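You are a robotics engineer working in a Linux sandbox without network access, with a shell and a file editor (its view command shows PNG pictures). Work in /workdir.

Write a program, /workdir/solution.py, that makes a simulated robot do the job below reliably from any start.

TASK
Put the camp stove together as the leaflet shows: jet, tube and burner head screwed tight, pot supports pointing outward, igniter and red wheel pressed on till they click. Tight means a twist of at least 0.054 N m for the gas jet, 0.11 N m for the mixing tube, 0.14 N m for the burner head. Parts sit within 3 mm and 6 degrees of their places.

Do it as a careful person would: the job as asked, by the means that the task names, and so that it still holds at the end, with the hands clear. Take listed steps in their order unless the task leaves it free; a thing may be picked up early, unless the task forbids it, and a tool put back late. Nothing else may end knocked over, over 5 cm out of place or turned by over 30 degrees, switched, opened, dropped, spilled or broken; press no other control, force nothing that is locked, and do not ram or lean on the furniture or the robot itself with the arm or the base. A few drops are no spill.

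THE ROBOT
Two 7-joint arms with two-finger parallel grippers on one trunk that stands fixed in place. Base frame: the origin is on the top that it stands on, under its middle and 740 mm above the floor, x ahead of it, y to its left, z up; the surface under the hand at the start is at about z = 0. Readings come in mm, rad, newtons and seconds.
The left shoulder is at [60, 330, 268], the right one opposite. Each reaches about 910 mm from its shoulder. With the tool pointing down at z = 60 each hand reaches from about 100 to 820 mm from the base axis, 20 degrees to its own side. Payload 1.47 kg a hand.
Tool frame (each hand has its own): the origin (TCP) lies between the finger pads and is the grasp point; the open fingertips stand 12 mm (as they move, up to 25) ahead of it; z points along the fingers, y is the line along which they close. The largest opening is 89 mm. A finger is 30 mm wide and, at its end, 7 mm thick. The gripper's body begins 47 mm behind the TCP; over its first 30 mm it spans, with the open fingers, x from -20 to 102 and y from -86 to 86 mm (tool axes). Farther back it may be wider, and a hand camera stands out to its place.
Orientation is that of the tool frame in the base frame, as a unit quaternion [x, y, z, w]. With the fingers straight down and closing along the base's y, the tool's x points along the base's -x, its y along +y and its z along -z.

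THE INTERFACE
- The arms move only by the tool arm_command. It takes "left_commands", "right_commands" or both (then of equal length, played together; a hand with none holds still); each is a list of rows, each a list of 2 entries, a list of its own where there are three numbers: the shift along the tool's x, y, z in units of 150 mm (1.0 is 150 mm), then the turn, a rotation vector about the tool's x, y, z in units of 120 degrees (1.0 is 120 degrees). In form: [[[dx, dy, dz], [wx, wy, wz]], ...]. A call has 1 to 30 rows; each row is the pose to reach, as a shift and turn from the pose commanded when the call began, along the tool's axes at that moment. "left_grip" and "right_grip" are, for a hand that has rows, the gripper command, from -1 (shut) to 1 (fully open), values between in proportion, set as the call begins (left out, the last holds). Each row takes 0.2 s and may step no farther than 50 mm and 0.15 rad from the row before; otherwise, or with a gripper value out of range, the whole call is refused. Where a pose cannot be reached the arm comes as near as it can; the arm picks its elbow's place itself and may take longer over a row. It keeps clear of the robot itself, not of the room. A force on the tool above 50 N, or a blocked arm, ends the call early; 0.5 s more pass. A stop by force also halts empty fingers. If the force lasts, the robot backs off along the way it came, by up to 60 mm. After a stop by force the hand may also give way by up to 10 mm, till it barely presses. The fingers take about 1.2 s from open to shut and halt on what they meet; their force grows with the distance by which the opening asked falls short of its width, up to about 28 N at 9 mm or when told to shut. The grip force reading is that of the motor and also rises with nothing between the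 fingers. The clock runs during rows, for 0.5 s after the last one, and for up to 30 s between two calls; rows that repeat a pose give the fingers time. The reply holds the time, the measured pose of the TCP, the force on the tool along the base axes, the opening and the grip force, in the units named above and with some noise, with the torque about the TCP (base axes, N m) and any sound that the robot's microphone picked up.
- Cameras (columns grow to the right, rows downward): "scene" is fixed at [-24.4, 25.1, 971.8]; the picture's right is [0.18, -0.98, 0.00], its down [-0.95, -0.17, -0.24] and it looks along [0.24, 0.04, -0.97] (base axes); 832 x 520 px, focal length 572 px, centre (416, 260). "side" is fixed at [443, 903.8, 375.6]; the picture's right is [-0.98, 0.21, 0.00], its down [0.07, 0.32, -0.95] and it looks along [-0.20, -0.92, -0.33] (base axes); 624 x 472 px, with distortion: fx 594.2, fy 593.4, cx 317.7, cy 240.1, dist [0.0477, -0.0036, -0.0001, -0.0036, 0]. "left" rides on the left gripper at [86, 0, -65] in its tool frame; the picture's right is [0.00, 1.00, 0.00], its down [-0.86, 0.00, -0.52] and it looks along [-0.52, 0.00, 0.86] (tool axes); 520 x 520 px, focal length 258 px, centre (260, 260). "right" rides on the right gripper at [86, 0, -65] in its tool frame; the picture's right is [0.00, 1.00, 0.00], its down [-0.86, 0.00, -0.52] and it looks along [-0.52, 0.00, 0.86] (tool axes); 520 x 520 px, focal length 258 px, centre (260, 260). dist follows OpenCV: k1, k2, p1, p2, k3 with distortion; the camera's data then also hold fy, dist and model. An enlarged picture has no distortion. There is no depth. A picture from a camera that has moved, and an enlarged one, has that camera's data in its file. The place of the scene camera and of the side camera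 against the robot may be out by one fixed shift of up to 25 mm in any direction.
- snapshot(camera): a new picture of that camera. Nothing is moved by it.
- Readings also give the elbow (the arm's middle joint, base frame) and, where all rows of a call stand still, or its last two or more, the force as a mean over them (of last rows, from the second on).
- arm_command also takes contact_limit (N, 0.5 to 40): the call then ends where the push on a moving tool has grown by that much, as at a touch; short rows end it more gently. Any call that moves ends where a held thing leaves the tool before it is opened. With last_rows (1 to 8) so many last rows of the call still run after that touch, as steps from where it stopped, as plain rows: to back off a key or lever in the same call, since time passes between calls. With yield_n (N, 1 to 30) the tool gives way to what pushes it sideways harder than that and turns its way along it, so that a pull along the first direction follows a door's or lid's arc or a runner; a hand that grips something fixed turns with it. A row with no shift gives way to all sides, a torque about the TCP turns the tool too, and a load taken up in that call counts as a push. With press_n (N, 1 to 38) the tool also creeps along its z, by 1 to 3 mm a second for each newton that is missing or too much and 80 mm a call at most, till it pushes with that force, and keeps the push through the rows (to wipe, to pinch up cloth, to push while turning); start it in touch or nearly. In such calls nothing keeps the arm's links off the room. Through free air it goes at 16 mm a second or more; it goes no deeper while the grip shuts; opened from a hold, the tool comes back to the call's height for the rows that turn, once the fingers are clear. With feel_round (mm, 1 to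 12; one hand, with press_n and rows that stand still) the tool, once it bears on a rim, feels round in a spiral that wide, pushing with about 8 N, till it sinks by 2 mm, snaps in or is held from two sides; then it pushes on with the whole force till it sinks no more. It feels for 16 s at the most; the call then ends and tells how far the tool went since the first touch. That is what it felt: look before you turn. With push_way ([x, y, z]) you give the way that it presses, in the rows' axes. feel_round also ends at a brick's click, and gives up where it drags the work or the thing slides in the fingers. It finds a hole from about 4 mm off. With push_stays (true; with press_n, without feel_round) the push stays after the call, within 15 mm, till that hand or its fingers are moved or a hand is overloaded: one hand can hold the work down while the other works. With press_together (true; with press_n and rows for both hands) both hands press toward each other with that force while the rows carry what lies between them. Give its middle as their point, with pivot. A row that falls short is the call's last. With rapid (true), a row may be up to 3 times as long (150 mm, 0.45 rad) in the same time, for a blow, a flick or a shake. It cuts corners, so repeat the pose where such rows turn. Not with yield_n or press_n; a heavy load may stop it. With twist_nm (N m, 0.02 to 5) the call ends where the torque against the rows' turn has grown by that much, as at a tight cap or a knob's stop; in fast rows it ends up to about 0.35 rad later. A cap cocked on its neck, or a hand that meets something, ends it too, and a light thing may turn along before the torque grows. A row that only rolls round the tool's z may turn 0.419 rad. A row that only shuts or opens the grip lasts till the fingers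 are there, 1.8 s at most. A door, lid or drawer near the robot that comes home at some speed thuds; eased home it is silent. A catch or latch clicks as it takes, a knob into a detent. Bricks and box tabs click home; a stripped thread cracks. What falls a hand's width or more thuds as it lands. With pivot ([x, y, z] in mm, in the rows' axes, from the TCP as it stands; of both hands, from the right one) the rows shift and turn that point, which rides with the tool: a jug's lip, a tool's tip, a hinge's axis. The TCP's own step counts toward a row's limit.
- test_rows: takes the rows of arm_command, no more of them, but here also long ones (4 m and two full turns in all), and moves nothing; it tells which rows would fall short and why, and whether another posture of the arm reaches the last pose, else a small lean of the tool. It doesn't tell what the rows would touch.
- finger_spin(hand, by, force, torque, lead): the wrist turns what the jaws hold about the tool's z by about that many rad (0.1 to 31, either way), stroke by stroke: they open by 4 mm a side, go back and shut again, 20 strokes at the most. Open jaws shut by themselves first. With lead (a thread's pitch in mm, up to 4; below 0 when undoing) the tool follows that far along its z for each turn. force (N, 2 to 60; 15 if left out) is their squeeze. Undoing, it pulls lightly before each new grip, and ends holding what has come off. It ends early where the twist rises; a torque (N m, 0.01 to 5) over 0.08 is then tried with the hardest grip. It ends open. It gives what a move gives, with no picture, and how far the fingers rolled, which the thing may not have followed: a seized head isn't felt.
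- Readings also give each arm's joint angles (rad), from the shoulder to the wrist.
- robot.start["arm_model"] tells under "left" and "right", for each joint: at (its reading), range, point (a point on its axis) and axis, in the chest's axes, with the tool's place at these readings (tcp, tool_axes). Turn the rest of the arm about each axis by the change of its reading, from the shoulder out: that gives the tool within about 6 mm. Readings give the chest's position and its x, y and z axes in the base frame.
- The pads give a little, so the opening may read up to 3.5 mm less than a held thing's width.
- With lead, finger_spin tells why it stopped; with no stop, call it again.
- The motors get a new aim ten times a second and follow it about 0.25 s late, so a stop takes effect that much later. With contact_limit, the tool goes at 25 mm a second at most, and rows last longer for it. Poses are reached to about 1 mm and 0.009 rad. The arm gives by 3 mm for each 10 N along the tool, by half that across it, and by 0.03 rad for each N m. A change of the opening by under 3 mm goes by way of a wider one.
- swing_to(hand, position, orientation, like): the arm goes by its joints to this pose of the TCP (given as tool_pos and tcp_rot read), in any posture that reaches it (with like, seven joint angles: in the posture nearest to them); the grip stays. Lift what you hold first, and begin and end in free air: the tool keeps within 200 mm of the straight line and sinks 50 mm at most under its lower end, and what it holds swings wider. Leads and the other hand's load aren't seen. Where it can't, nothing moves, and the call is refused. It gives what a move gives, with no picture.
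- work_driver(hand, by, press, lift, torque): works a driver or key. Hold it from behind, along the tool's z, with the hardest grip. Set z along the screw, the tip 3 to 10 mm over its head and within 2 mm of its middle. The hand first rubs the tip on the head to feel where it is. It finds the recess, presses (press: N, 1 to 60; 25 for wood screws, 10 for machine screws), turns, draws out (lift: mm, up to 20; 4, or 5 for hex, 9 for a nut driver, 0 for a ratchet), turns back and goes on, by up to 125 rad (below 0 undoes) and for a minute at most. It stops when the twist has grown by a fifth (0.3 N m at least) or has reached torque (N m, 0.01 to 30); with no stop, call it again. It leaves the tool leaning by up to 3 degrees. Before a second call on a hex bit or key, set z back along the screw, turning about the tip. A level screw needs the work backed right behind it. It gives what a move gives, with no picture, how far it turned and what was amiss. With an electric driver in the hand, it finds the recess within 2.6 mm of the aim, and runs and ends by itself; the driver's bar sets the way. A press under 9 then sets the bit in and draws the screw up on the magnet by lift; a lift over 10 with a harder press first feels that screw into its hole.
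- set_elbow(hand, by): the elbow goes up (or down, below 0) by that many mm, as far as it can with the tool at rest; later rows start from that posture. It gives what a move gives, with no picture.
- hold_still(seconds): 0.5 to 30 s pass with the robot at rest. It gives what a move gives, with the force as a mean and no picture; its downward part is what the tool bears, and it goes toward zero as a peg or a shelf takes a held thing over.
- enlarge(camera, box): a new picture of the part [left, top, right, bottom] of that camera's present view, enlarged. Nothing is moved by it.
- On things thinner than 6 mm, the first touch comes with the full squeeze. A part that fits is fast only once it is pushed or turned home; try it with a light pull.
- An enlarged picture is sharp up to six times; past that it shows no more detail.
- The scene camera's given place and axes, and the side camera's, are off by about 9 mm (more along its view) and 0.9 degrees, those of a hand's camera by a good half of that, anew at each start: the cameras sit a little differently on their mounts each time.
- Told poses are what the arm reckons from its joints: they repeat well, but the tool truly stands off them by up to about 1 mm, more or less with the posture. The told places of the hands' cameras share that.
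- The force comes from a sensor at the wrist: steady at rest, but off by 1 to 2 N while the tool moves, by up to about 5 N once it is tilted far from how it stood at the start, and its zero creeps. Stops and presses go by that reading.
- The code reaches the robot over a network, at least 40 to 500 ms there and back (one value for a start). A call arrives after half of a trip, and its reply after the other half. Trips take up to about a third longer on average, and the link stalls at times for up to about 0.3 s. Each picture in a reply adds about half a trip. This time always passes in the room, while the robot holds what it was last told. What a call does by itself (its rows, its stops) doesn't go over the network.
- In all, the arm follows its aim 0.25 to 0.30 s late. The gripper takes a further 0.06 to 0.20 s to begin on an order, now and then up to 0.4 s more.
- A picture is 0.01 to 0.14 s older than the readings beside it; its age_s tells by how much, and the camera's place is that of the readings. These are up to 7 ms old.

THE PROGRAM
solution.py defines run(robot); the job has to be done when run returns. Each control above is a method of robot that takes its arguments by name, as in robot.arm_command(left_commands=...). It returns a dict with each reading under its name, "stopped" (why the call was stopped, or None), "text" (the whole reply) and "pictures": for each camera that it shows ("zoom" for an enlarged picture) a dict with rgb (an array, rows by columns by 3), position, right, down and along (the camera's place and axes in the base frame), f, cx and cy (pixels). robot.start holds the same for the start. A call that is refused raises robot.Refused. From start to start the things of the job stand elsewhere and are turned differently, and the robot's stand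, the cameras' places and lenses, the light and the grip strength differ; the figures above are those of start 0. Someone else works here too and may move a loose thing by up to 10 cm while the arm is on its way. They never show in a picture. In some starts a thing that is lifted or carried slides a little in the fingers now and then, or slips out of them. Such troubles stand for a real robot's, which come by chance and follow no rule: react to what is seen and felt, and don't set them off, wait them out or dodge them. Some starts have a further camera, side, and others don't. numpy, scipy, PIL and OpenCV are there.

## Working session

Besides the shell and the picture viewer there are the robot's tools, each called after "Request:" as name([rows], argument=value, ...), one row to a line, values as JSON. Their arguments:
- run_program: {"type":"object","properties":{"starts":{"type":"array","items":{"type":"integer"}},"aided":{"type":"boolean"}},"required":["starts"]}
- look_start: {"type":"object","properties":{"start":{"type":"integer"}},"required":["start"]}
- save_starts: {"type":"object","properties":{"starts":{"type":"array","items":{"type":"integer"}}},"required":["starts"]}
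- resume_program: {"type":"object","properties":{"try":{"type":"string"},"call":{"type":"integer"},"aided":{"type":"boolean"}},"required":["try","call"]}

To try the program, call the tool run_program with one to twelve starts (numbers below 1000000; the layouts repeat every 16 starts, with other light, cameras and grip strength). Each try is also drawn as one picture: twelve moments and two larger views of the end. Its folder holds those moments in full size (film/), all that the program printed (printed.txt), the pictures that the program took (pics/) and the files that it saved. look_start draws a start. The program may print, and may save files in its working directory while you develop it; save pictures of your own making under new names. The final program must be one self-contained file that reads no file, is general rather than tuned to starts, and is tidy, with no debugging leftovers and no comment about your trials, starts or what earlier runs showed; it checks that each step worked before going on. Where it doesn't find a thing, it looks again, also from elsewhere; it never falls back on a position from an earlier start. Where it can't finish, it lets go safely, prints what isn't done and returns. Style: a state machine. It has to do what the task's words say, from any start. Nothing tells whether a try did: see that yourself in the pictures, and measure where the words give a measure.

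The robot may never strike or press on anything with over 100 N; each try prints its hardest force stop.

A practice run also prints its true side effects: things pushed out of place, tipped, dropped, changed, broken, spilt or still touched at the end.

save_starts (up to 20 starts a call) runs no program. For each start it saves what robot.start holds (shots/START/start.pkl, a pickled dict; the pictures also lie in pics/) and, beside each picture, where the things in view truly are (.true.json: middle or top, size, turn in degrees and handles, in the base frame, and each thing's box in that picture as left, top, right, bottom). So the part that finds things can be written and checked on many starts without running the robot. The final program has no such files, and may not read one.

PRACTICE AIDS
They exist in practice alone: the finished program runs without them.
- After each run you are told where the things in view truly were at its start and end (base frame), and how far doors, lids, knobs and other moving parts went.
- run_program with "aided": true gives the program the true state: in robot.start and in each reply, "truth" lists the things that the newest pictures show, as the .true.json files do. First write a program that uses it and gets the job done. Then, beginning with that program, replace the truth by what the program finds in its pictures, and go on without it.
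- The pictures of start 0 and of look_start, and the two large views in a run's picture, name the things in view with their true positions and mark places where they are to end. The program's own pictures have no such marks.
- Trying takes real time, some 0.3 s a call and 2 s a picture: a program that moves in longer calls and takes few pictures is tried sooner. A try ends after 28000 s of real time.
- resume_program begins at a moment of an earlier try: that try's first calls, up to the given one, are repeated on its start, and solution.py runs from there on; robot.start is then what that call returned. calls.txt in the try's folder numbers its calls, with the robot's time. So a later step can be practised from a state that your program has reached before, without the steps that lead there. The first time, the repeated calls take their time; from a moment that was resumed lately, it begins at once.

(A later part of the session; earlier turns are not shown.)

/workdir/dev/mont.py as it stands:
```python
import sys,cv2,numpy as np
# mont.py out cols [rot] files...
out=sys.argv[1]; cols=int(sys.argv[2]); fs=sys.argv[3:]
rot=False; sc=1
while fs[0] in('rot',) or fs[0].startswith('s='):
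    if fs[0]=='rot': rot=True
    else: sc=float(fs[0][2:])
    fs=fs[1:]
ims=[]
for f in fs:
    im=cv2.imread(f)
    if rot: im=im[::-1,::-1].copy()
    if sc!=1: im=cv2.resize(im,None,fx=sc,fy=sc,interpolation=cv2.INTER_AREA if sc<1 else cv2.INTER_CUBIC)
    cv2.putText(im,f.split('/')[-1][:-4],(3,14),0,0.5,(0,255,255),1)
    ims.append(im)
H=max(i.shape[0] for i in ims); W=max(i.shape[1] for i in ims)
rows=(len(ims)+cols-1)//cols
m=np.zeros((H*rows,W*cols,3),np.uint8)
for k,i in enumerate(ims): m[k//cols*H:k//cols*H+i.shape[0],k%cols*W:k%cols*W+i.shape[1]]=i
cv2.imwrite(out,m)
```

```bash
cd /workdir; f() { cat runs/016_start$1/printed.txt | grep -v '^\(cal\|grip\|held\|lift\|q \|hover\|down\|MOUNT\|settle\)' | sed 's/\.0,/,/g; s/\.0\]/]/g; s/stopped in row \([0-9]*\).*/STOP \1/; s/  */ /g' | cut -c1-190; }; f 7; echo; f 14 | head -14; echo; f 2 | head -24
```

```text
start 7
left mount [ 3.57 -4.28 -0.4 ] [-0.39 -0.18 -0.14] [259.24 117.07] rms [0.04 0.04 0.08 0.06 0.06 0.12]
===== mixing tube
mixing tube found [262.11 264.37 0. ] 0.0 0.8914991617202759
mixing tube inhand d [ 4.77 -0.05 1.21] [-0.35 -0.89 -0. ] q 0.21917110681533813 H [ 4.36 0.05 43.19]
base [259.39 116.99 0.27] [ 0.14 -0.02 -6.74] 0.8452220559120178
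touch t 50.3 [259.6 113.6 91.3] yaw 103.2 w 19.6 [-0.01, 0.03, -0.03] [0.3, -0.5, 0.3] [([274, 115, 17], 83.0), ([259, 117, 47], 114.0)] ['STOP 2
 above seat [-0.72 0.9 33.84]
run 0 t 55.7 [260.7 110.9 90.1] yaw 163.1 w 19.6 [-0.09, 0.01, 0.04] [-0.6, -4, 1.9] [([272, 108, 17], 77.0), ([257, 112, 46], 174.0)] []
run 1 t 67.3 [259.1 114.7 86.6] yaw 163.2 w 20.0 [-0.02, 0.06, 0.02] [-3.3, 4.5, 5.3] [([275, 110, 17], 76.0), ([260, 114, 45], -125.0)] []
run 2 t 78.8 [260.3 112.8 87.2] yaw 163.0 w 20.0 [-0.02, 0.04, 0.02] [1.3, -2.2, 1.9] [([274, 109, 17], 77.0), ([259, 113, 43], -66.0)] []
run t 89.3 [259.6 113.1 87.5] yaw -27.1 w 19.6 [0.03, 0.05, 0.02] [-1.3, 0.8, 3.2] [([275, 109, 17], 77.0), ([260, 113, 43], 164.0)] []
tighten 0.06 from 0.02 t 92.6 [259.5 113. 87.3] yaw -61.2 w 19.6 [0, 0, -0.08] [-0.7, 0.1, 0.9] [([275, 109, 17], 77.0), ([259, 113, 43], 130.0)] ['STOP 12
tighten 0.09 from -0.08 t 96.8 [259. 111.4 83.6] yaw -91.8 w 20.0 [-0.04, -0.02, -0.14] [-1.2, 0.3, 0.8] [([274, 109, 17], 78.0), ([259, 113, 43], 117.0)] ['STOP 11
tighten 0.12 from -0.14 t 100.6 [258.7 111.2 83.5] yaw -102.8 w 19.6 [0.02, 0.02, -0.16] [-0.7, 0.3, 1.2] [([274, 110, 17], 78.0), ([259, 113, 43], 109.0)] ['STOP 9
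tighten 0.15 from -0.16 t 102.6 [258.3 111. 83.7] yaw -106.8 w 19.6 [0.01, 0.04, -0.01] [-0.1, 0.4, 0.7] [([274, 110, 17], 78.0), ([259, 113, 43], 108.0)] ['STOP 4
tighten 0.19 from -0.01 t 104.0 [258. 111.1 83.7] yaw -107.4 w 19.6 [-0.02, 0.04, -0.2] [-0.8, 1, 1] [([274, 110, 17], 78.0), ([259, 113, 43], 109.0)] ['STOP 2
tighten 0.19 from -0.20 t 106.1 [257.4 110.6 83.6] yaw -111.1 w 20.0 [-0.03, -0.01, -0.02] [-1, 0.5, 1] [([274, 110, 17], 78.0), ([259, 113, 43], 109.0)] ['STOP 4
left t 112.5 [257.8 110.2 173.9] yaw -111.0 w 36.8 [0.01, 0.01, -0.01] [0.1, -0.1, 0.2] [([274, 110, 17], 78.0), ([259, 113, 43], 109.0)] []
===== air collar
air collar found [471.32 200.72 0. ] 0.0 0.0680246576666832
air collar inhand d [-1.39 -0.17 2.88] [ 0.01 -1.29 -0. ] q 0.09599808603525162 H [-1.91 0.17 26.01]
base [258.7 114.18 0.16] [ 0.01 0.03 -7.24] 0.6202817559242249
touch t 137.9 [260.9 113.7 94.8] yaw -16.9 w 0.0 [0.03, 0.03, 0] [0.3, -0.3, 0.3] [([274, 110, 17], 78.0), ([488, 248, 9], 83.0)] ['STOP 5
 above seat [ 0.32 -0.09 54.62]
left t 142.3 [260.5 114.5 144.9] yaw -16.9 w 46.4 [0.02, 0.05, 0] [0.4, -0.2, 0.1] [([274, 110, 17], 78.0), ([488, 248, 9], 83.0)] []
===== wind guard
wind guard found [259.01 412.58 0. ] 0.0 0.9480172395706177
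wind guard inhand d [0.21 0.14 0.29] [ 0.08 -0.03 -0. ] q 0.8998086452484131 H [ 0.65 -0.14 23.91]
base [258.9 114.1 0.08] [ 0.03 -0.04 -8.46] 0.6812683939933777
touch t 168.4 [258.2 114.2 83.1] yaw -17.2 w 57.6 [0.02, 0.04, 0.01] [0.2, -0.1, 0.8] [([274, 110, 17], 78.0), ([259, 113, 66], 162.0)] ['STOP 9
 above seat [0. 0.07 0.11]
left t 172.0 [258.2 113.9 132.8] yaw -17.2 w 65.6 [0.01, 0.07, -0.01] [0.5, -0.1, 0.2] [([274, 110, 17], 78.0), ([259, 113, 66], 162.0)] []
===== burner head
burner head found [73.15 71.59 0. ] 0.0 0.415763795375824
burner head inhand d [0.26 0.05 0.29] [-0.13 0. 0. ] q 0.820726752281189 H [ 0.22 -0.05 38.21]
base [258.81 114.18 0.1 ] [ 0.08 -0.03 -8.43] 0.6120222806930542
touch t 198.1 [258.3 113.7 104. ] yaw 102.3 w 39.2 [0.07, 0.02, 0] [-0.1, -0.2, 0.8] [([274, 110, 17], 78.0), ([259, 113, 81], 91.0)] ['STOP 7
 above seat [-0.57 -0.2 4.69]
run 0 t 202.1 [258.8 114. 102.7] yaw 162.2 w 39.2 [0.09, 0.09, 0.02] [-0.9, 0.9, 3.5] [([274, 110, 17], 78.0), ([259, 113, 80], 151.0)] []
run 1 t 212.9 [259. 113.8 102.4] yaw 162.3 w 40.0 [0.04, 0.1, 0.01] [-0.7, 0.4, 3.4] [([274, 110, 17], 78.0), ([259, 113, 79], -149.0)] []
run 2 t 224.7 [258.9 114. 100.3] yaw 162.2 w 39.6 [0.08, 0.09, 0.02] [0.2, 0.2, 3.2] [([274, 110, 17], 78.0), ([259, 113, 77], -90.0)] []
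run t 236.2 [258.6 114.1 100. ] yaw -27.7 w 39.2 [0.06, 0.05, 0.02] [-0.7, 0.4, 3.7] [([274, 110, 17], 78.0), ([259, 113, 77], 140.0)] []
tighten 0.06 from 0.02 t 240.2 [258.7 114.1 99.8] yaw -75.9 w 39.2 [0.02, 0.02, -0.06] [0.1, -0.1, 1.3] [([274, 110, 17], 78.0), ([259, 113, 77], 92.0)] ['STOP 15
tighten 0.09 from -0.06 t 241.9 [258.7 114.1 99.7] yaw -82.2 w 39.2 [0.06, 0.08, -0.01] [0.6, 0.1, 1] [([274, 110, 17], 78.0), ([259, 113, 77], 86.0)] ['STOP 3
tighten 0.12 from -0.01 t 243.2 [258.6 114.3 99.6] yaw -83.0 w 39.2 [0.04, 0.09, -0.11] [-0.4, 0.7, 1.4] [([274, 111, 17], 79.0), ([259, 114, 77], 85.0)] ['STOP 2
tighten 0.15 from -0.11 t 246.0 [258.6 114.2 99.2] yaw -88.9 w 39.2 [0.05, 0.07, -0.12] [-0.7, 0, 1.1] [([274, 111, 17], 79.0), ([259, 114, 77], 81.0)] ['STOP 5
tighten 0.24 from -0.12 t 248.4 [258.6 113.4 98.8] yaw -93.7 w 39.6 [0.03, -0.03, -0.05] [-0.5, 0.5, 0.9] [([274, 111, 17], 79.0), ([259, 114, 77], 78.0)] ['STOP 4
tighten 0.24 from -0.05 t 249.8 [258.4 113.4 98.4] yaw -94.3 w 39.6 [0, 0.1, -0.04] [-0.3, 0.4, 0.7] [([274, 111, 17], 80.0), ([258, 114, 77], 79.0)] ['STOP 3
tighten 0.30 from -0.04 t 251.2 [258.3 113.1 97.8] yaw -95.8 w 40.0 [0.06, 0.04, -0.12] [-0.9, 0, 0.9] [([274, 112, 17], 80.0), ([258, 114, 77], 79.0)] ['STOP 3
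tighten 0.40 from -0.12 t 256.5 [257.9 113. 95.9] yaw -113.1 w 40.0 [-0.02, -0.01, -0.06] [-1.2, 0.1, 0.8] [([274, 112, 17], 80.0), ([259, 115, 77], 68.0)] ['STOP 12
tighten 0.55 from -0.06 t 259.3 [258.3 113.4 95.6] yaw -118.9 w 40.0 [0.08, 0.01, -0.13] [-0.5, -0.1, 0.8] [([275, 112, 17], 79.0), ([260, 115, 77], 63.0)] ['STOP 6
tighten 0.70 from -0.13 t 264.9 [259.7 112.8 95.4] yaw -142.9 w 39.2 [0.02, 0.1, 0.66] [-3.9, 5.8, 16.5] [([278, 110, 17], 74.0), ([263, 114, 76], 49.0)] []
left t 271.7 [258.8 113.9 180. ] yaw -144.6 w 48.4 [0.05, 0.05, 0] [0.3, -0.3, 0] [([278, 110, 17], 74.0), ([263, 114, 77], 49.0)] []

start 14
left mount [ 1.34 -1.07 9.61] [-0.01 0.18 0.11] [354.11 249.6 ] rms [0.1 0.08 0.18 0.04 0.05 0.04]
===== mixing tube
mixing tube found [263.18 -87.26 0. ] 0.0 0.8703970313072205
mixing tube inhand d [-0.39 0.14 -0.25] [0.1 0.12 0. ] q 0.9306411743164062 H [-0.69 -0.14 44.95]
base [353.86 249.76 -0.14] [ 0.09 0.04 88.23] 0.888171374797821
touch t 45.1 [353.9 250.5 63.3] yaw 134.6 w 28.8 [0.01, -0.01, -0.01] [-0.3, 0, 0.3] [([355, 265, 17], 178.0), ([354, 250, 47], -46.0)] ['STOP 15
 above seat [0.41 0.16 4.49]
run 0 t 49.2 [353.2 250.1 61.9] yaw -165.7 w 28.8 [0.03, -0.15, 0.02] [0.8, -2.8, 0.3] [([354, 266, 17], 178.0), ([354, 250, 46], 14.0)] []
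run 1 t 59.1 [352.8 250.2 60.6] yaw -165.6 w 28.8 [0.02, -0.05, 0.03] [0.5, -2.7, 0.3] [([354, 266, 17], 178.0), ([354, 250, 45], 74.0)] []
run 2 t 69.5 [353. 250.2 60. ] yaw -165.4 w 28.8 [0.01, -0.07, 0] [0.5, 0.4, 0.6] [([354, 266, 17], 178.0), ([354, 250, 43], 134.0)] []
run t 78.8 [354.1 250.5 58.7] yaw 4.8 w 28.8 [0.02, 0.05, 0.01] [0.7, 1.4, 4.8] [([354, 266, 17], 178.0), ([354, 250, 43], 3.0)] []
tighten 0.06 from 0.01 t 81.3 [353.9 250.2 58.4] yaw -23.9 w 28.8 [-0.02, -0.05, -0.08] [0.4, 0.3, 0.5] [([354, 266, 17], 178.0), ([354, 250, 43], -25.0)] ['STOP 10
tighten 0.09 from -0.08 t 84.7 [354.7 249. 53.6] yaw -48.8 w 28.0 [0.01, -0.08, -0.08] [-0.2, 0.1, 0.9] [([354, 266, 17], 178.0), ([354, 250, 43], -36.0)] ['STOP 8

start 2
right mount [ 3.08 -2.37 2.93] [ 0.47 -0.12 -0.11] [154.01 115.03] rms [0.09 0.08 0.07 0.15 0.11 0.06]
===== igniter
igniter found [ 298.86 -262.74 0. ] 0.0 0.8109586834907532
igniter inhand d [-0.67 0.01 0.16] [-0.15 0.6 0. ] q 0.794097363948822 H [-0.31 -0.01 44.24]
base [153.35 115.36 -0.17] [ 0.01 -0.1 -96.98] 0.8830759525299072
touch t 43.9 [158.7 161.6 71.9] yaw 82.9 w 17.7 [-0.02, -0.03, 0] [-0.1, -0.1, 0.1] [([153, 100, 17], -7.0), ([160, 162, 58], 94.0)] ['STOP 4
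 above seat [-0.28 0.27 12.88]
press 4 t 45.6 [158.8 161.6 71.7] yaw 82.9 w 17.7 [-0.18, -0.02, 0] [-0.6, -2.1, 4.2] [([160, 162, 58], 94.0)] []
 above seat [-0.18 0.27 12.68]
press 7 t 47.3 [158.9 161.7 71. ] yaw 82.9 w 17.7 [-0.2, -0.04, 0] [-1.2, -3.8, 7.8] [([160, 162, 58], 94.0)] []
 above seat [-0.08 0.37 11.98]
press 10 t 48.9 [158.9 160.7 65.2] yaw 82.9 w 17.7 [-0.03, 0, 0] [0, 0.2, -0.2] [([160, 162, 52], 95.0)] []
 above seat [-0.08 -0.63 6.18]
press 14 t 50.6 [159.2 161.3 59. ] yaw 82.8 w 17.7 [-0.18, 0.02, -0.02] [-2.1, -8.8, 16.5] [([160, 162, 46], 95.0)] ['heard: snap']
 above seat [ 0.22 -0.03 -0.02]
press 18 t 52.3 [159.2 161.4 59. ] yaw 82.8 w 17.7 [-0.23, 0.06, -0.03] [-2.1, -10.2, 18.9] [([160, 162, 46], 95.0)] []
 above seat [ 0.22 0.07 -0.02]
press 24 t 54.0 [159.3 162.4 58.3] yaw 82.8 w 17.7 [-0.25, 0.06, -0.03] [-2, -10.7, 23.5] [([160, 163, 46], 95.0)] []
 above seat [ 0.32 1.07 -0.72]
press 30 t 55.7 [159.5 164.2 57.1] yaw 82.8 w 17.7 [-0.23, 0.06, -0.04] [-2.9, -10.4, 28.4] [([161, 165, 46], 96.0)] []
 above seat [ 0.52 2.87 -1.92]
igniter inhand d [-1.54 -0.04 0.95] [-0.01 1.6 -0. ] q 0.7982214093208313 H [-1.84 0.02 43.28]
pull t 58.2 [159.5 164.4 57. ] yaw 82.8 w 17.7 [-0.15, 0.07, -0.04] [-2.4, -8.4, 23.4] [([153, 101, 20], -7.0), ([161, 165, 46], 96.0)] []
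```

```bash
cd /workdir && sed -n 5,16p runs/016_start7/printed.txt | cut -c1-330; ls runs/016_start7/*.jpg runs/016_start2/*.jpg | wc -l; cd runs; python3 ../dev/mont.py /tmp/m.jpg 5 s=0.6 016_start7/d0[1-4].jpg 016_start7/d{07,08,10,11,12}.jpg 016_start2/d0{1,2,5,6}.jpg 016_start15/d0{2,3}.jpg
```

```text
cal [259.64 120.91   1.33] 0.8918058276176453
cal [255.54 116.04   1.17] 0.897050142288208
left mount [ 3.57 -4.28 -0.4 ] [-0.39 -0.18 -0.14] [259.24 117.07] rms [0.04 0.04 0.08 0.06 0.06 0.12]
MOUNT left [89.86823, 3.57242, -63.12314, -0.42866, -0.43454, 1.52575]
===== mixing tube
mixing tube found [262.11 264.37   0.  ] 0.0 0.8914991617202759
down l t 32.4 [261.6 264.4  44.5] yaw -18 err [-0.51  0.03 -0.32] [-0.15 -0.21 -0.21] F [0.0, 0.1, 0.1] T [-0.01, 0.0, 0.0] w 44.8 0.1 q  []
settle 1 [ 0.49 -0.07 -0.42]
grip l t 35.4 [262.6 264.2  44.4] yaw -18 err [-0.03 -0.14 -0.42] [-0.13 -0.09 -0.21] F [-0.1, -0.5, 0.4] T [0.05, -0.02, 0.0] w 28.4 23.1 q  []
held l t 36.6 [262.6 264.3  44.4] yaw -18 err [-0.03 -0.04 -0.42] [-0.13 -0.09 -0.21] F [-0.4, -0.5, 0.3] T [0.03, -0.07, 0.0] w 28.4 23.4 q  []
lift l t 37.7 [262.8 264.5  74.9] yaw -18 err [0.17 0.16 0.08] [-0.13 -0.09 -0.21] F [-0.2, -0.3, 0.4] T [0.03, 0.03, 0.0] w 19.6 7.1 q  []
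mixing tube inhand d [ 4.77 -0.05  1.21] [-0.35 -0.89 -0.  ] q 0.21917110681533813 H [ 4.36  0.05 43.19]
20
```

View /tmp/m.jpg

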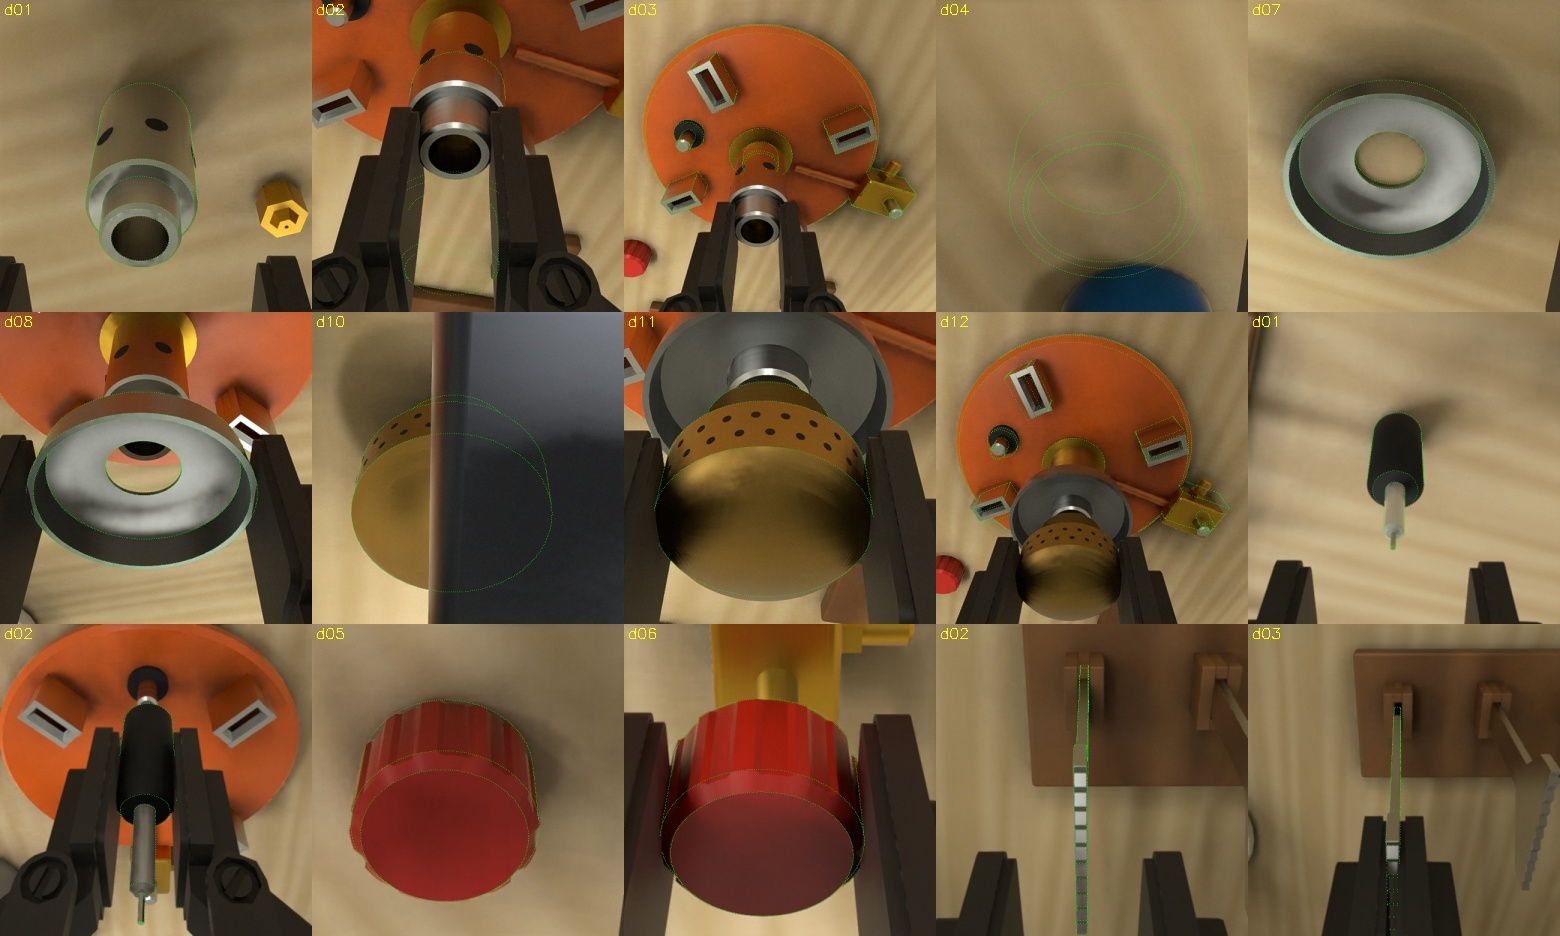

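```bash
cd /workdir; ls; ls dev; wc -l dev/*.py; cat dev/geo.py dev/vis.py
```

```text
dev
pics
runs
shots
solution.py
start0
base.py
cal1.py
cal2.py
dv.py
fitbase.py
fitbase2.py
fitbase3.py
fitparts.py
fitparts2.py
fitparts3.py
fitparts4.py
geo.py
lib.py
models.py
mont.py
shapes.py
truth.py
vis.py
x0.py
x1.py
   46 dev/base.py
   14 dev/cal1.py
   14 dev/cal2.py
   75 dev/dv.py
   19 dev/fitbase.py
   14 dev/fitbase2.py
   16 dev/fitbase3.py
   26 dev/fitparts.py
   37 dev/fitparts2.py
   21 dev/fitparts3.py
   32 dev/fitparts4.py
  180 dev/geo.py
    8 dev/lib.py
   12 dev/models.py
   20 dev/mont.py
   40 dev/shapes.py
   15 dev/truth.py
  114 dev/vis.py
   59 dev/x0.py
  156 dev/x1.py
  918 total
import math

import cv2
import numpy as np
from scipy.spatial.transform import Rotation

UP = np.array([0.0, 0.0, 1.0])


def unit(v):
    v = np.asarray(v, float)
    return v / np.maximum(np.linalg.norm(v, axis=-1, keepdims=True), 1e-12)


def wrap(angle):
    return (angle + math.pi) % math.tau - math.pi


def heading(angle):
    return np.array([math.cos(angle), math.sin(angle), 0.0])


def bearing(v):
    return math.atan2(v[1], v[0])


class Pose:
    def __init__(self, p=(0, 0, 0), R=None):
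        self.p = np.array(p, float)
        self.R = np.eye(3) if R is None else np.array(R, float)

    @staticmethod
    def flat(x, y, z=0.0, yaw=0.0):
        return Pose((x, y, z), Rotation.from_rotvec(UP * yaw).as_matrix())

    @staticmethod
    def step(v):
        return Pose(v[:3], Rotation.from_rotvec(v[3:]).as_matrix())

    def __matmul__(self, other):
        return Pose(self.R @ other.p + self.p, self.R @ other.R)

    def __call__(self, points):
        return np.asarray(points, float) @ self.R.T + self.p

    def inverse(self):
        return Pose(-self.R.T @ self.p, self.R.T)

    def moved(self, shift):
        return Pose(self.p + shift, self.R)

    def vector(self):
        return np.r_[self.p, Rotation.from_matrix(self.R).as_rotvec()]

    @property
    def yaw(self):
        return bearing(self.R[:, 0])


class Lathe:
    def __init__(self, profile, at=(0, 0), smooth=()):
        self.profile = np.array(profile, float)
        self.at = np.array([at[0], at[1], 0.0])
        self.creases = [k for k, (r, _) in enumerate(profile) if r > 0 and k not in smooth]

    def edges(self, eye, gap):
        eye = eye - self.at
        points, tangents = [], []
        for r, z in self.profile[self.creases]:
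            a = np.linspace(0, math.tau, max(16, int(math.tau * r / gap)), endpoint=False)
            points.append(np.c_[r * np.cos(a), r * np.sin(a), np.full_like(a, z)])
            tangents.append(np.c_[-np.sin(a), np.cos(a), np.zeros_like(a)])
        for (r0, z0), (r1, z1) in zip(self.profile, self.profile[1:]):
            if abs(z1 - z0) < 0.3:
                continue
            cos = (r0 + (r1 - r0) * (eye[2] - z0) / (z1 - z0)) / max(math.hypot(eye[0], eye[1]), 1e-6)
            if abs(cos) >= 1:
                continue
            n = max(1, int(math.hypot(r1 - r0, z1 - z0) / gap))
            t = (np.arange(n)[:, None] + 0.5) / n
            for side in (-1, 1):
                out = heading(bearing(eye) + side * math.acos(cos))
                along = out * (r1 - r0) + UP * (z1 - z0)
                points.append(out * r0 + UP * z0 + t * along)
                tangents.append(np.tile(unit(along), (n, 1)))
        return np.vstack(points) + self.at, np.vstack(tangents)

    def hides(self, points, eye):
        p, d = points - self.at, unit(eye - points)
        hidden = np.zeros(len(p), bool)
        with np.errstate(all="ignore"):
            for (r0, z0), (r1, z1) in zip(self.profile, self.profile[1:]):
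                if abs(z1 - z0) < 1e-6:
                    t = (z0 - p[:, 2]) / d[:, 2]
                    r = np.hypot(p[:, 0] + t * d[:, 0], p[:, 1] + t * d[:, 1])
                    hidden |= (t > 0.3) & (r > min(r0, r1)) & (r < max(r0, r1))
                    continue
                slope = (r1 - r0) / (z1 - z0)
                r, grow = r0 + slope * (p[:, 2] - z0), slope * d[:, 2]
                a = d[:, 0] ** 2 + d[:, 1] ** 2 - grow ** 2
                b = p[:, 0] * d[:, 0] + p[:, 1] * d[:, 1] - r * grow
                root = np.sqrt(b * b - a * (p[:, 0] ** 2 + p[:, 1] ** 2 - r * r))
                for t in ((-b - root) / a, (-b + root) / a):
                    z = p[:, 2] + t * d[:, 2]
                    hidden |= (t > 0.3) & (z > min(z0, z1)) & (z < max(z0, z1))
        return hidden


class Block:
    """A convex solid between two matching polygons."""

    def __init__(self, bottom, top, pose=None, lines=None):
        pose = pose or Pose()
        low, high = pose(bottom), pose(top)
        self.corners = np.vstack([low, high])
        nxt = np.roll(np.arange(len(low)), -1)
        self.lines = (np.concatenate([np.stack(pair, 1) for pair in ((low, low[nxt]), (high, high[nxt]), (low, high))])
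                      if lines is None else pose(np.reshape(lines, (-1, 2, 3))))
        cap = np.cross(low[1] - low[0], low[2] - low[1])
        self.normals = unit(np.vstack([np.cross(low[nxt] - low, high - low), cap, cap]))
        anchors = np.vstack([low, low[0], high[0]])
        self.normals *= np.sign(np.sum(self.normals * (anchors - self.corners.mean(0)), 1))[:, None]
        self.offsets = np.sum(self.normals * anchors, 1)

    def edges(self, eye, gap):
        points, tangents = [np.zeros((0, 3))], [np.zeros((0, 3))]
        for a, b in self.lines:
            n = max(1, int(np.linalg.norm(b - a) / gap))
            points.append(a + (np.arange(n)[:, None] + 0.5) / n * (b - a))
            tangents.append(np.tile(unit(b - a), (n, 1)))
        return np.vstack(points), np.vstack(tangents)

    def hides(self, points, eye):
        rate = unit(eye - points) @ self.normals.T
        rate[np.abs(rate) < 1e-9] = 1e-9
        t = (self.offsets - 0.02 - points @ self.normals.T) / rate
        enter = np.where(rate < 0, t, 0).max(1).clip(0)
        leave = np.where(rate > 0, t, np.inf).min(1)
        return leave > enter + 0.1


def rectangle(x0, x1, y0, y1, z):
    return [(x0, y0, z), (x1, y0, z), (x1, y1, z), (x0, y1, z)]


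def ring_of(corners):
    return [(a, b) for a, b in zip(corners, corners[1:] + corners[:1])]


def box(x0, x1, y0, y1, z0, z1, pose=None, lines=None):
    return Block(rectangle(x0, x1, y0, y1, z0), rectangle(x0, x1, y0, y1, z1), pose, lines)


class View:
    def __init__(self, rgb, camera, f, cx, cy):
        self.rgb, self.camera, self.f = rgb, camera, f
        self.centre = np.array([cx, cy]) - 0.5
        self.size = np.array(rgb.shape[1::-1])
        self.tone = cv2.GaussianBlur(np.sqrt(rgb.astype(np.float32) / 255), (0, 0), 0.9)

    def project(self, points):
        local = (np.asarray(points, float) - self.camera.p) @ self.camera.R
        return self.centre + self.f * local[..., :2] / np.maximum(local[..., 2:], 1e-3)

    def on_plane(self, pixels, z):
        xy = (np.asarray(pixels, float) - self.centre) / self.f
        rays = np.concatenate([xy, np.ones_like(xy[..., :1])], -1) @ self.camera.R.T
        return self.camera.p + rays * (z - self.camera.p[2]) / np.minimum(rays[..., 2:], -1e-3)

    def scale(self, point):
        return self.f / max((point - self.camera.p) @ self.camera.R[:, 2], 1.0)

    def contains(self, pixels, margin=0):
        return np.all((pixels > margin) & (pixels < self.size - 1 - margin), -1)


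def sample(image, pixels):
    flat = pixels.reshape(-1, pixels.shape[-2], 2).astype(np.float32)
    out = cv2.remap(image, flat, None, cv2.INTER_LINEAR, borderMode=cv2.BORDER_REPLICATE)
    return out.reshape(pixels.shape[:-1] + image.shape[2:])
def outline(solids, pose, view, blockers=(), gap=7.0):
    eye = pose.inverse()(view.camera.p)
    edges = [solid.edges(eye, gap / view.scale(pose.p)) for solid in solids]
    points, tangents = (np.vstack(column) for column in zip(*edges))
    keep = view.contains(view.project(pose(points)), 3)
    points, tangents = points[keep], tangents[keep]
    for others, place in [(solids, pose), *blockers]:
        back = place.inverse()
        for solid in others:
            keep = ~solid.hides((back @ pose)(points), back(view.camera.p))
            points, tangents = points[keep], tangents[keep]
    return points, tangents


def edge_normals(view, pose, points, tangents):
    pixels = view.project(pose(points))
    along = unit(view.project(pose(points + 0.1 * tangents)) - pixels)
    return pixels, along, np.c_[-along[:, 1], along[:, 0]]


def nearest_edges(view, pixels, along, normals, reach):
    steps = np.arange(-reach - 1, reach + 2)
    line = pixels[:, None] + steps[:, None] * normals[:, None]
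    profile = sum(sample(view.tone, line + k * along[:, None]) for k in (-2, 0, 2)) / 3
    slope = np.linalg.norm(profile[:, 2:] - profile[:, :-2], axis=2) / 2
    before, here, after = slope[:, :-2], slope[:, 1:-1], slope[:, 2:]
    peaks = np.where((here >= before) & (here > after), here, 0)
    steps = steps[2:-2]
    best = (np.minimum(peaks, 0.03) * np.exp(-0.5 * (steps / (0.6 * reach)) ** 2)).argmax(1)
    a, b, c, peak = (values[np.arange(len(best)), best] for values in (before, here, after, peaks))
    offset = steps[best] + np.clip(0.5 * (a - c) / np.minimum(a - 2 * b + c, -1e-9), -0.5, 0.5)
    return offset, np.clip((peak - 0.003) / 0.007, 0, 1)


def refine(solids, pose, views, spread, blockers=(), reaches=(8, 6, 4, 3, 3)):
    spread = np.array(spread, float)
    free = np.flatnonzero(spread)
    start, quality = pose, 0.0
    for reach in reaches:
        rows, offsets, weights = [], [], []
        for view in views:
            points, tangents = outline(solids, pose, view, blockers)
            if len(points) < 5:
                continue
            pixels, along, normals = edge_normals(view, pose, points, tangents)
            offset, weight = nearest_edges(view, pixels, along, normals, reach)
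            nudged = [view.project((pose @ Pose.step(np.eye(6)[k] * 1e-4))(points)) for k in free]
            rows.append(np.stack([np.sum((u - pixels) * normals, 1) / 1e-4 for u in nudged], 1))
            offsets.append(offset)
            weights.append(weight)
        if not rows:
            return pose, 0.0
        rows, offsets, weights = np.vstack(rows), np.concatenate(offsets), np.concatenate(weights)
        stiffness = 9 / spread[free] ** 2
        drift = (start.inverse() @ pose).vector()[free]
        step = np.zeros(6)
        for _ in range(8):
            weight = weights / (1 + ((offsets - rows @ step[free]) / max(0.7, reach / 4)) ** 2)
            step[free] = np.linalg.solve(rows.T @ (rows * weight[:, None]) + np.diag(stiffness),
                                         rows.T @ (weight * offsets) - stiffness * drift)
        pose = pose @ Pose.step(step)
        quality = float(np.mean(weights * (np.abs(offsets - rows @ step[free]) < 1.2)))
    return pose, quality


def shrunk(view, factor):
    size = np.round(view.size * factor).astype(int)
    factor = size[0] / view.size[0]
    rgb = cv2.resize(view.rgb, tuple(size), interpolation=cv2.INTER_AREA)
    return View(rgb, view.camera, view.f * factor, *((view.centre + 0.5) * factor))


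def edge_score(view, pixels, normals):
    if not hasattr(view, "slopes"):
        view.slopes = [cv2.Sobel(view.tone, cv2.CV_32F, dx, 1 - dx) / 8 for dx in (1, 0)]
    gx, gy = (sample(slope, pixels) for slope in view.slopes)
    across = np.linalg.norm(gx * normals[..., :1] + gy * normals[..., 1:], axis=-1)
    along = np.linalg.norm(gy * normals[..., :1] - gx * normals[..., 1:], axis=-1)
    return (np.tanh((across - along).clip(0) / 0.025) * view.contains(pixels)).mean(-1)


def search(solids, poses, view, shifts, blockers=(), keep=3):
    """The best few of the poses, each tried at all of the shifts (base frame)."""
    found = []
    for pose in poses:
        points, tangents = outline(solids, pose, view, blockers, gap=4.0)
        if len(points) < 8:
            continue
        pick = np.linspace(0, len(points) - 1, min(len(points), 250)).astype(int)
        _, _, normals = edge_normals(view, pose, points[pick], tangents[pick])
        score = edge_score(view, view.project(pose(points[pick]) + shifts[:, None]), normals)
        for _ in range(keep):
            k = score.argmax()
            found.append((score[k], pose.moved(shifts[k])))
            score[np.linalg.norm(shifts - shifts[k], axis=1) < 1.5] = -1
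    return [pose for _, pose in sorted(found, key=lambda item: -item[0])[:keep]]


def disc_of_shifts(radius, step, u=(1, 0, 0), v=(0, 1, 0)):
    ticks = np.arange(-int(radius / step), int(radius / step) + 1) * step
    a, b = (grid.ravel() for grid in np.meshgrid(ticks, ticks))
    inside = np.hypot(a, b) <= radius
    return np.outer(a[inside], u) + np.outer(b[inside], v)


def locate(solids, poses, view, radius, spread, blockers=(), plane=((1, 0, 0), (0, 1, 0))):
    step = max(0.35, radius / 22)
    coarse = shrunk(view, min(1.0, 1.3 / (step * view.scale(poses[0].p))))
    starts = search(solids, poses, coarse, disc_of_shifts(radius, step, *plane), blockers)
    fits = []
    for pose in starts:
        pose, _ = refine(solids, pose, [coarse], spread, blockers, (4, 3, 3))
        fits.append(refine(solids, pose, [view], spread, blockers))
    return max(fits, key=lambda fit: fit[1], default=(poses[0], 0.0))
```

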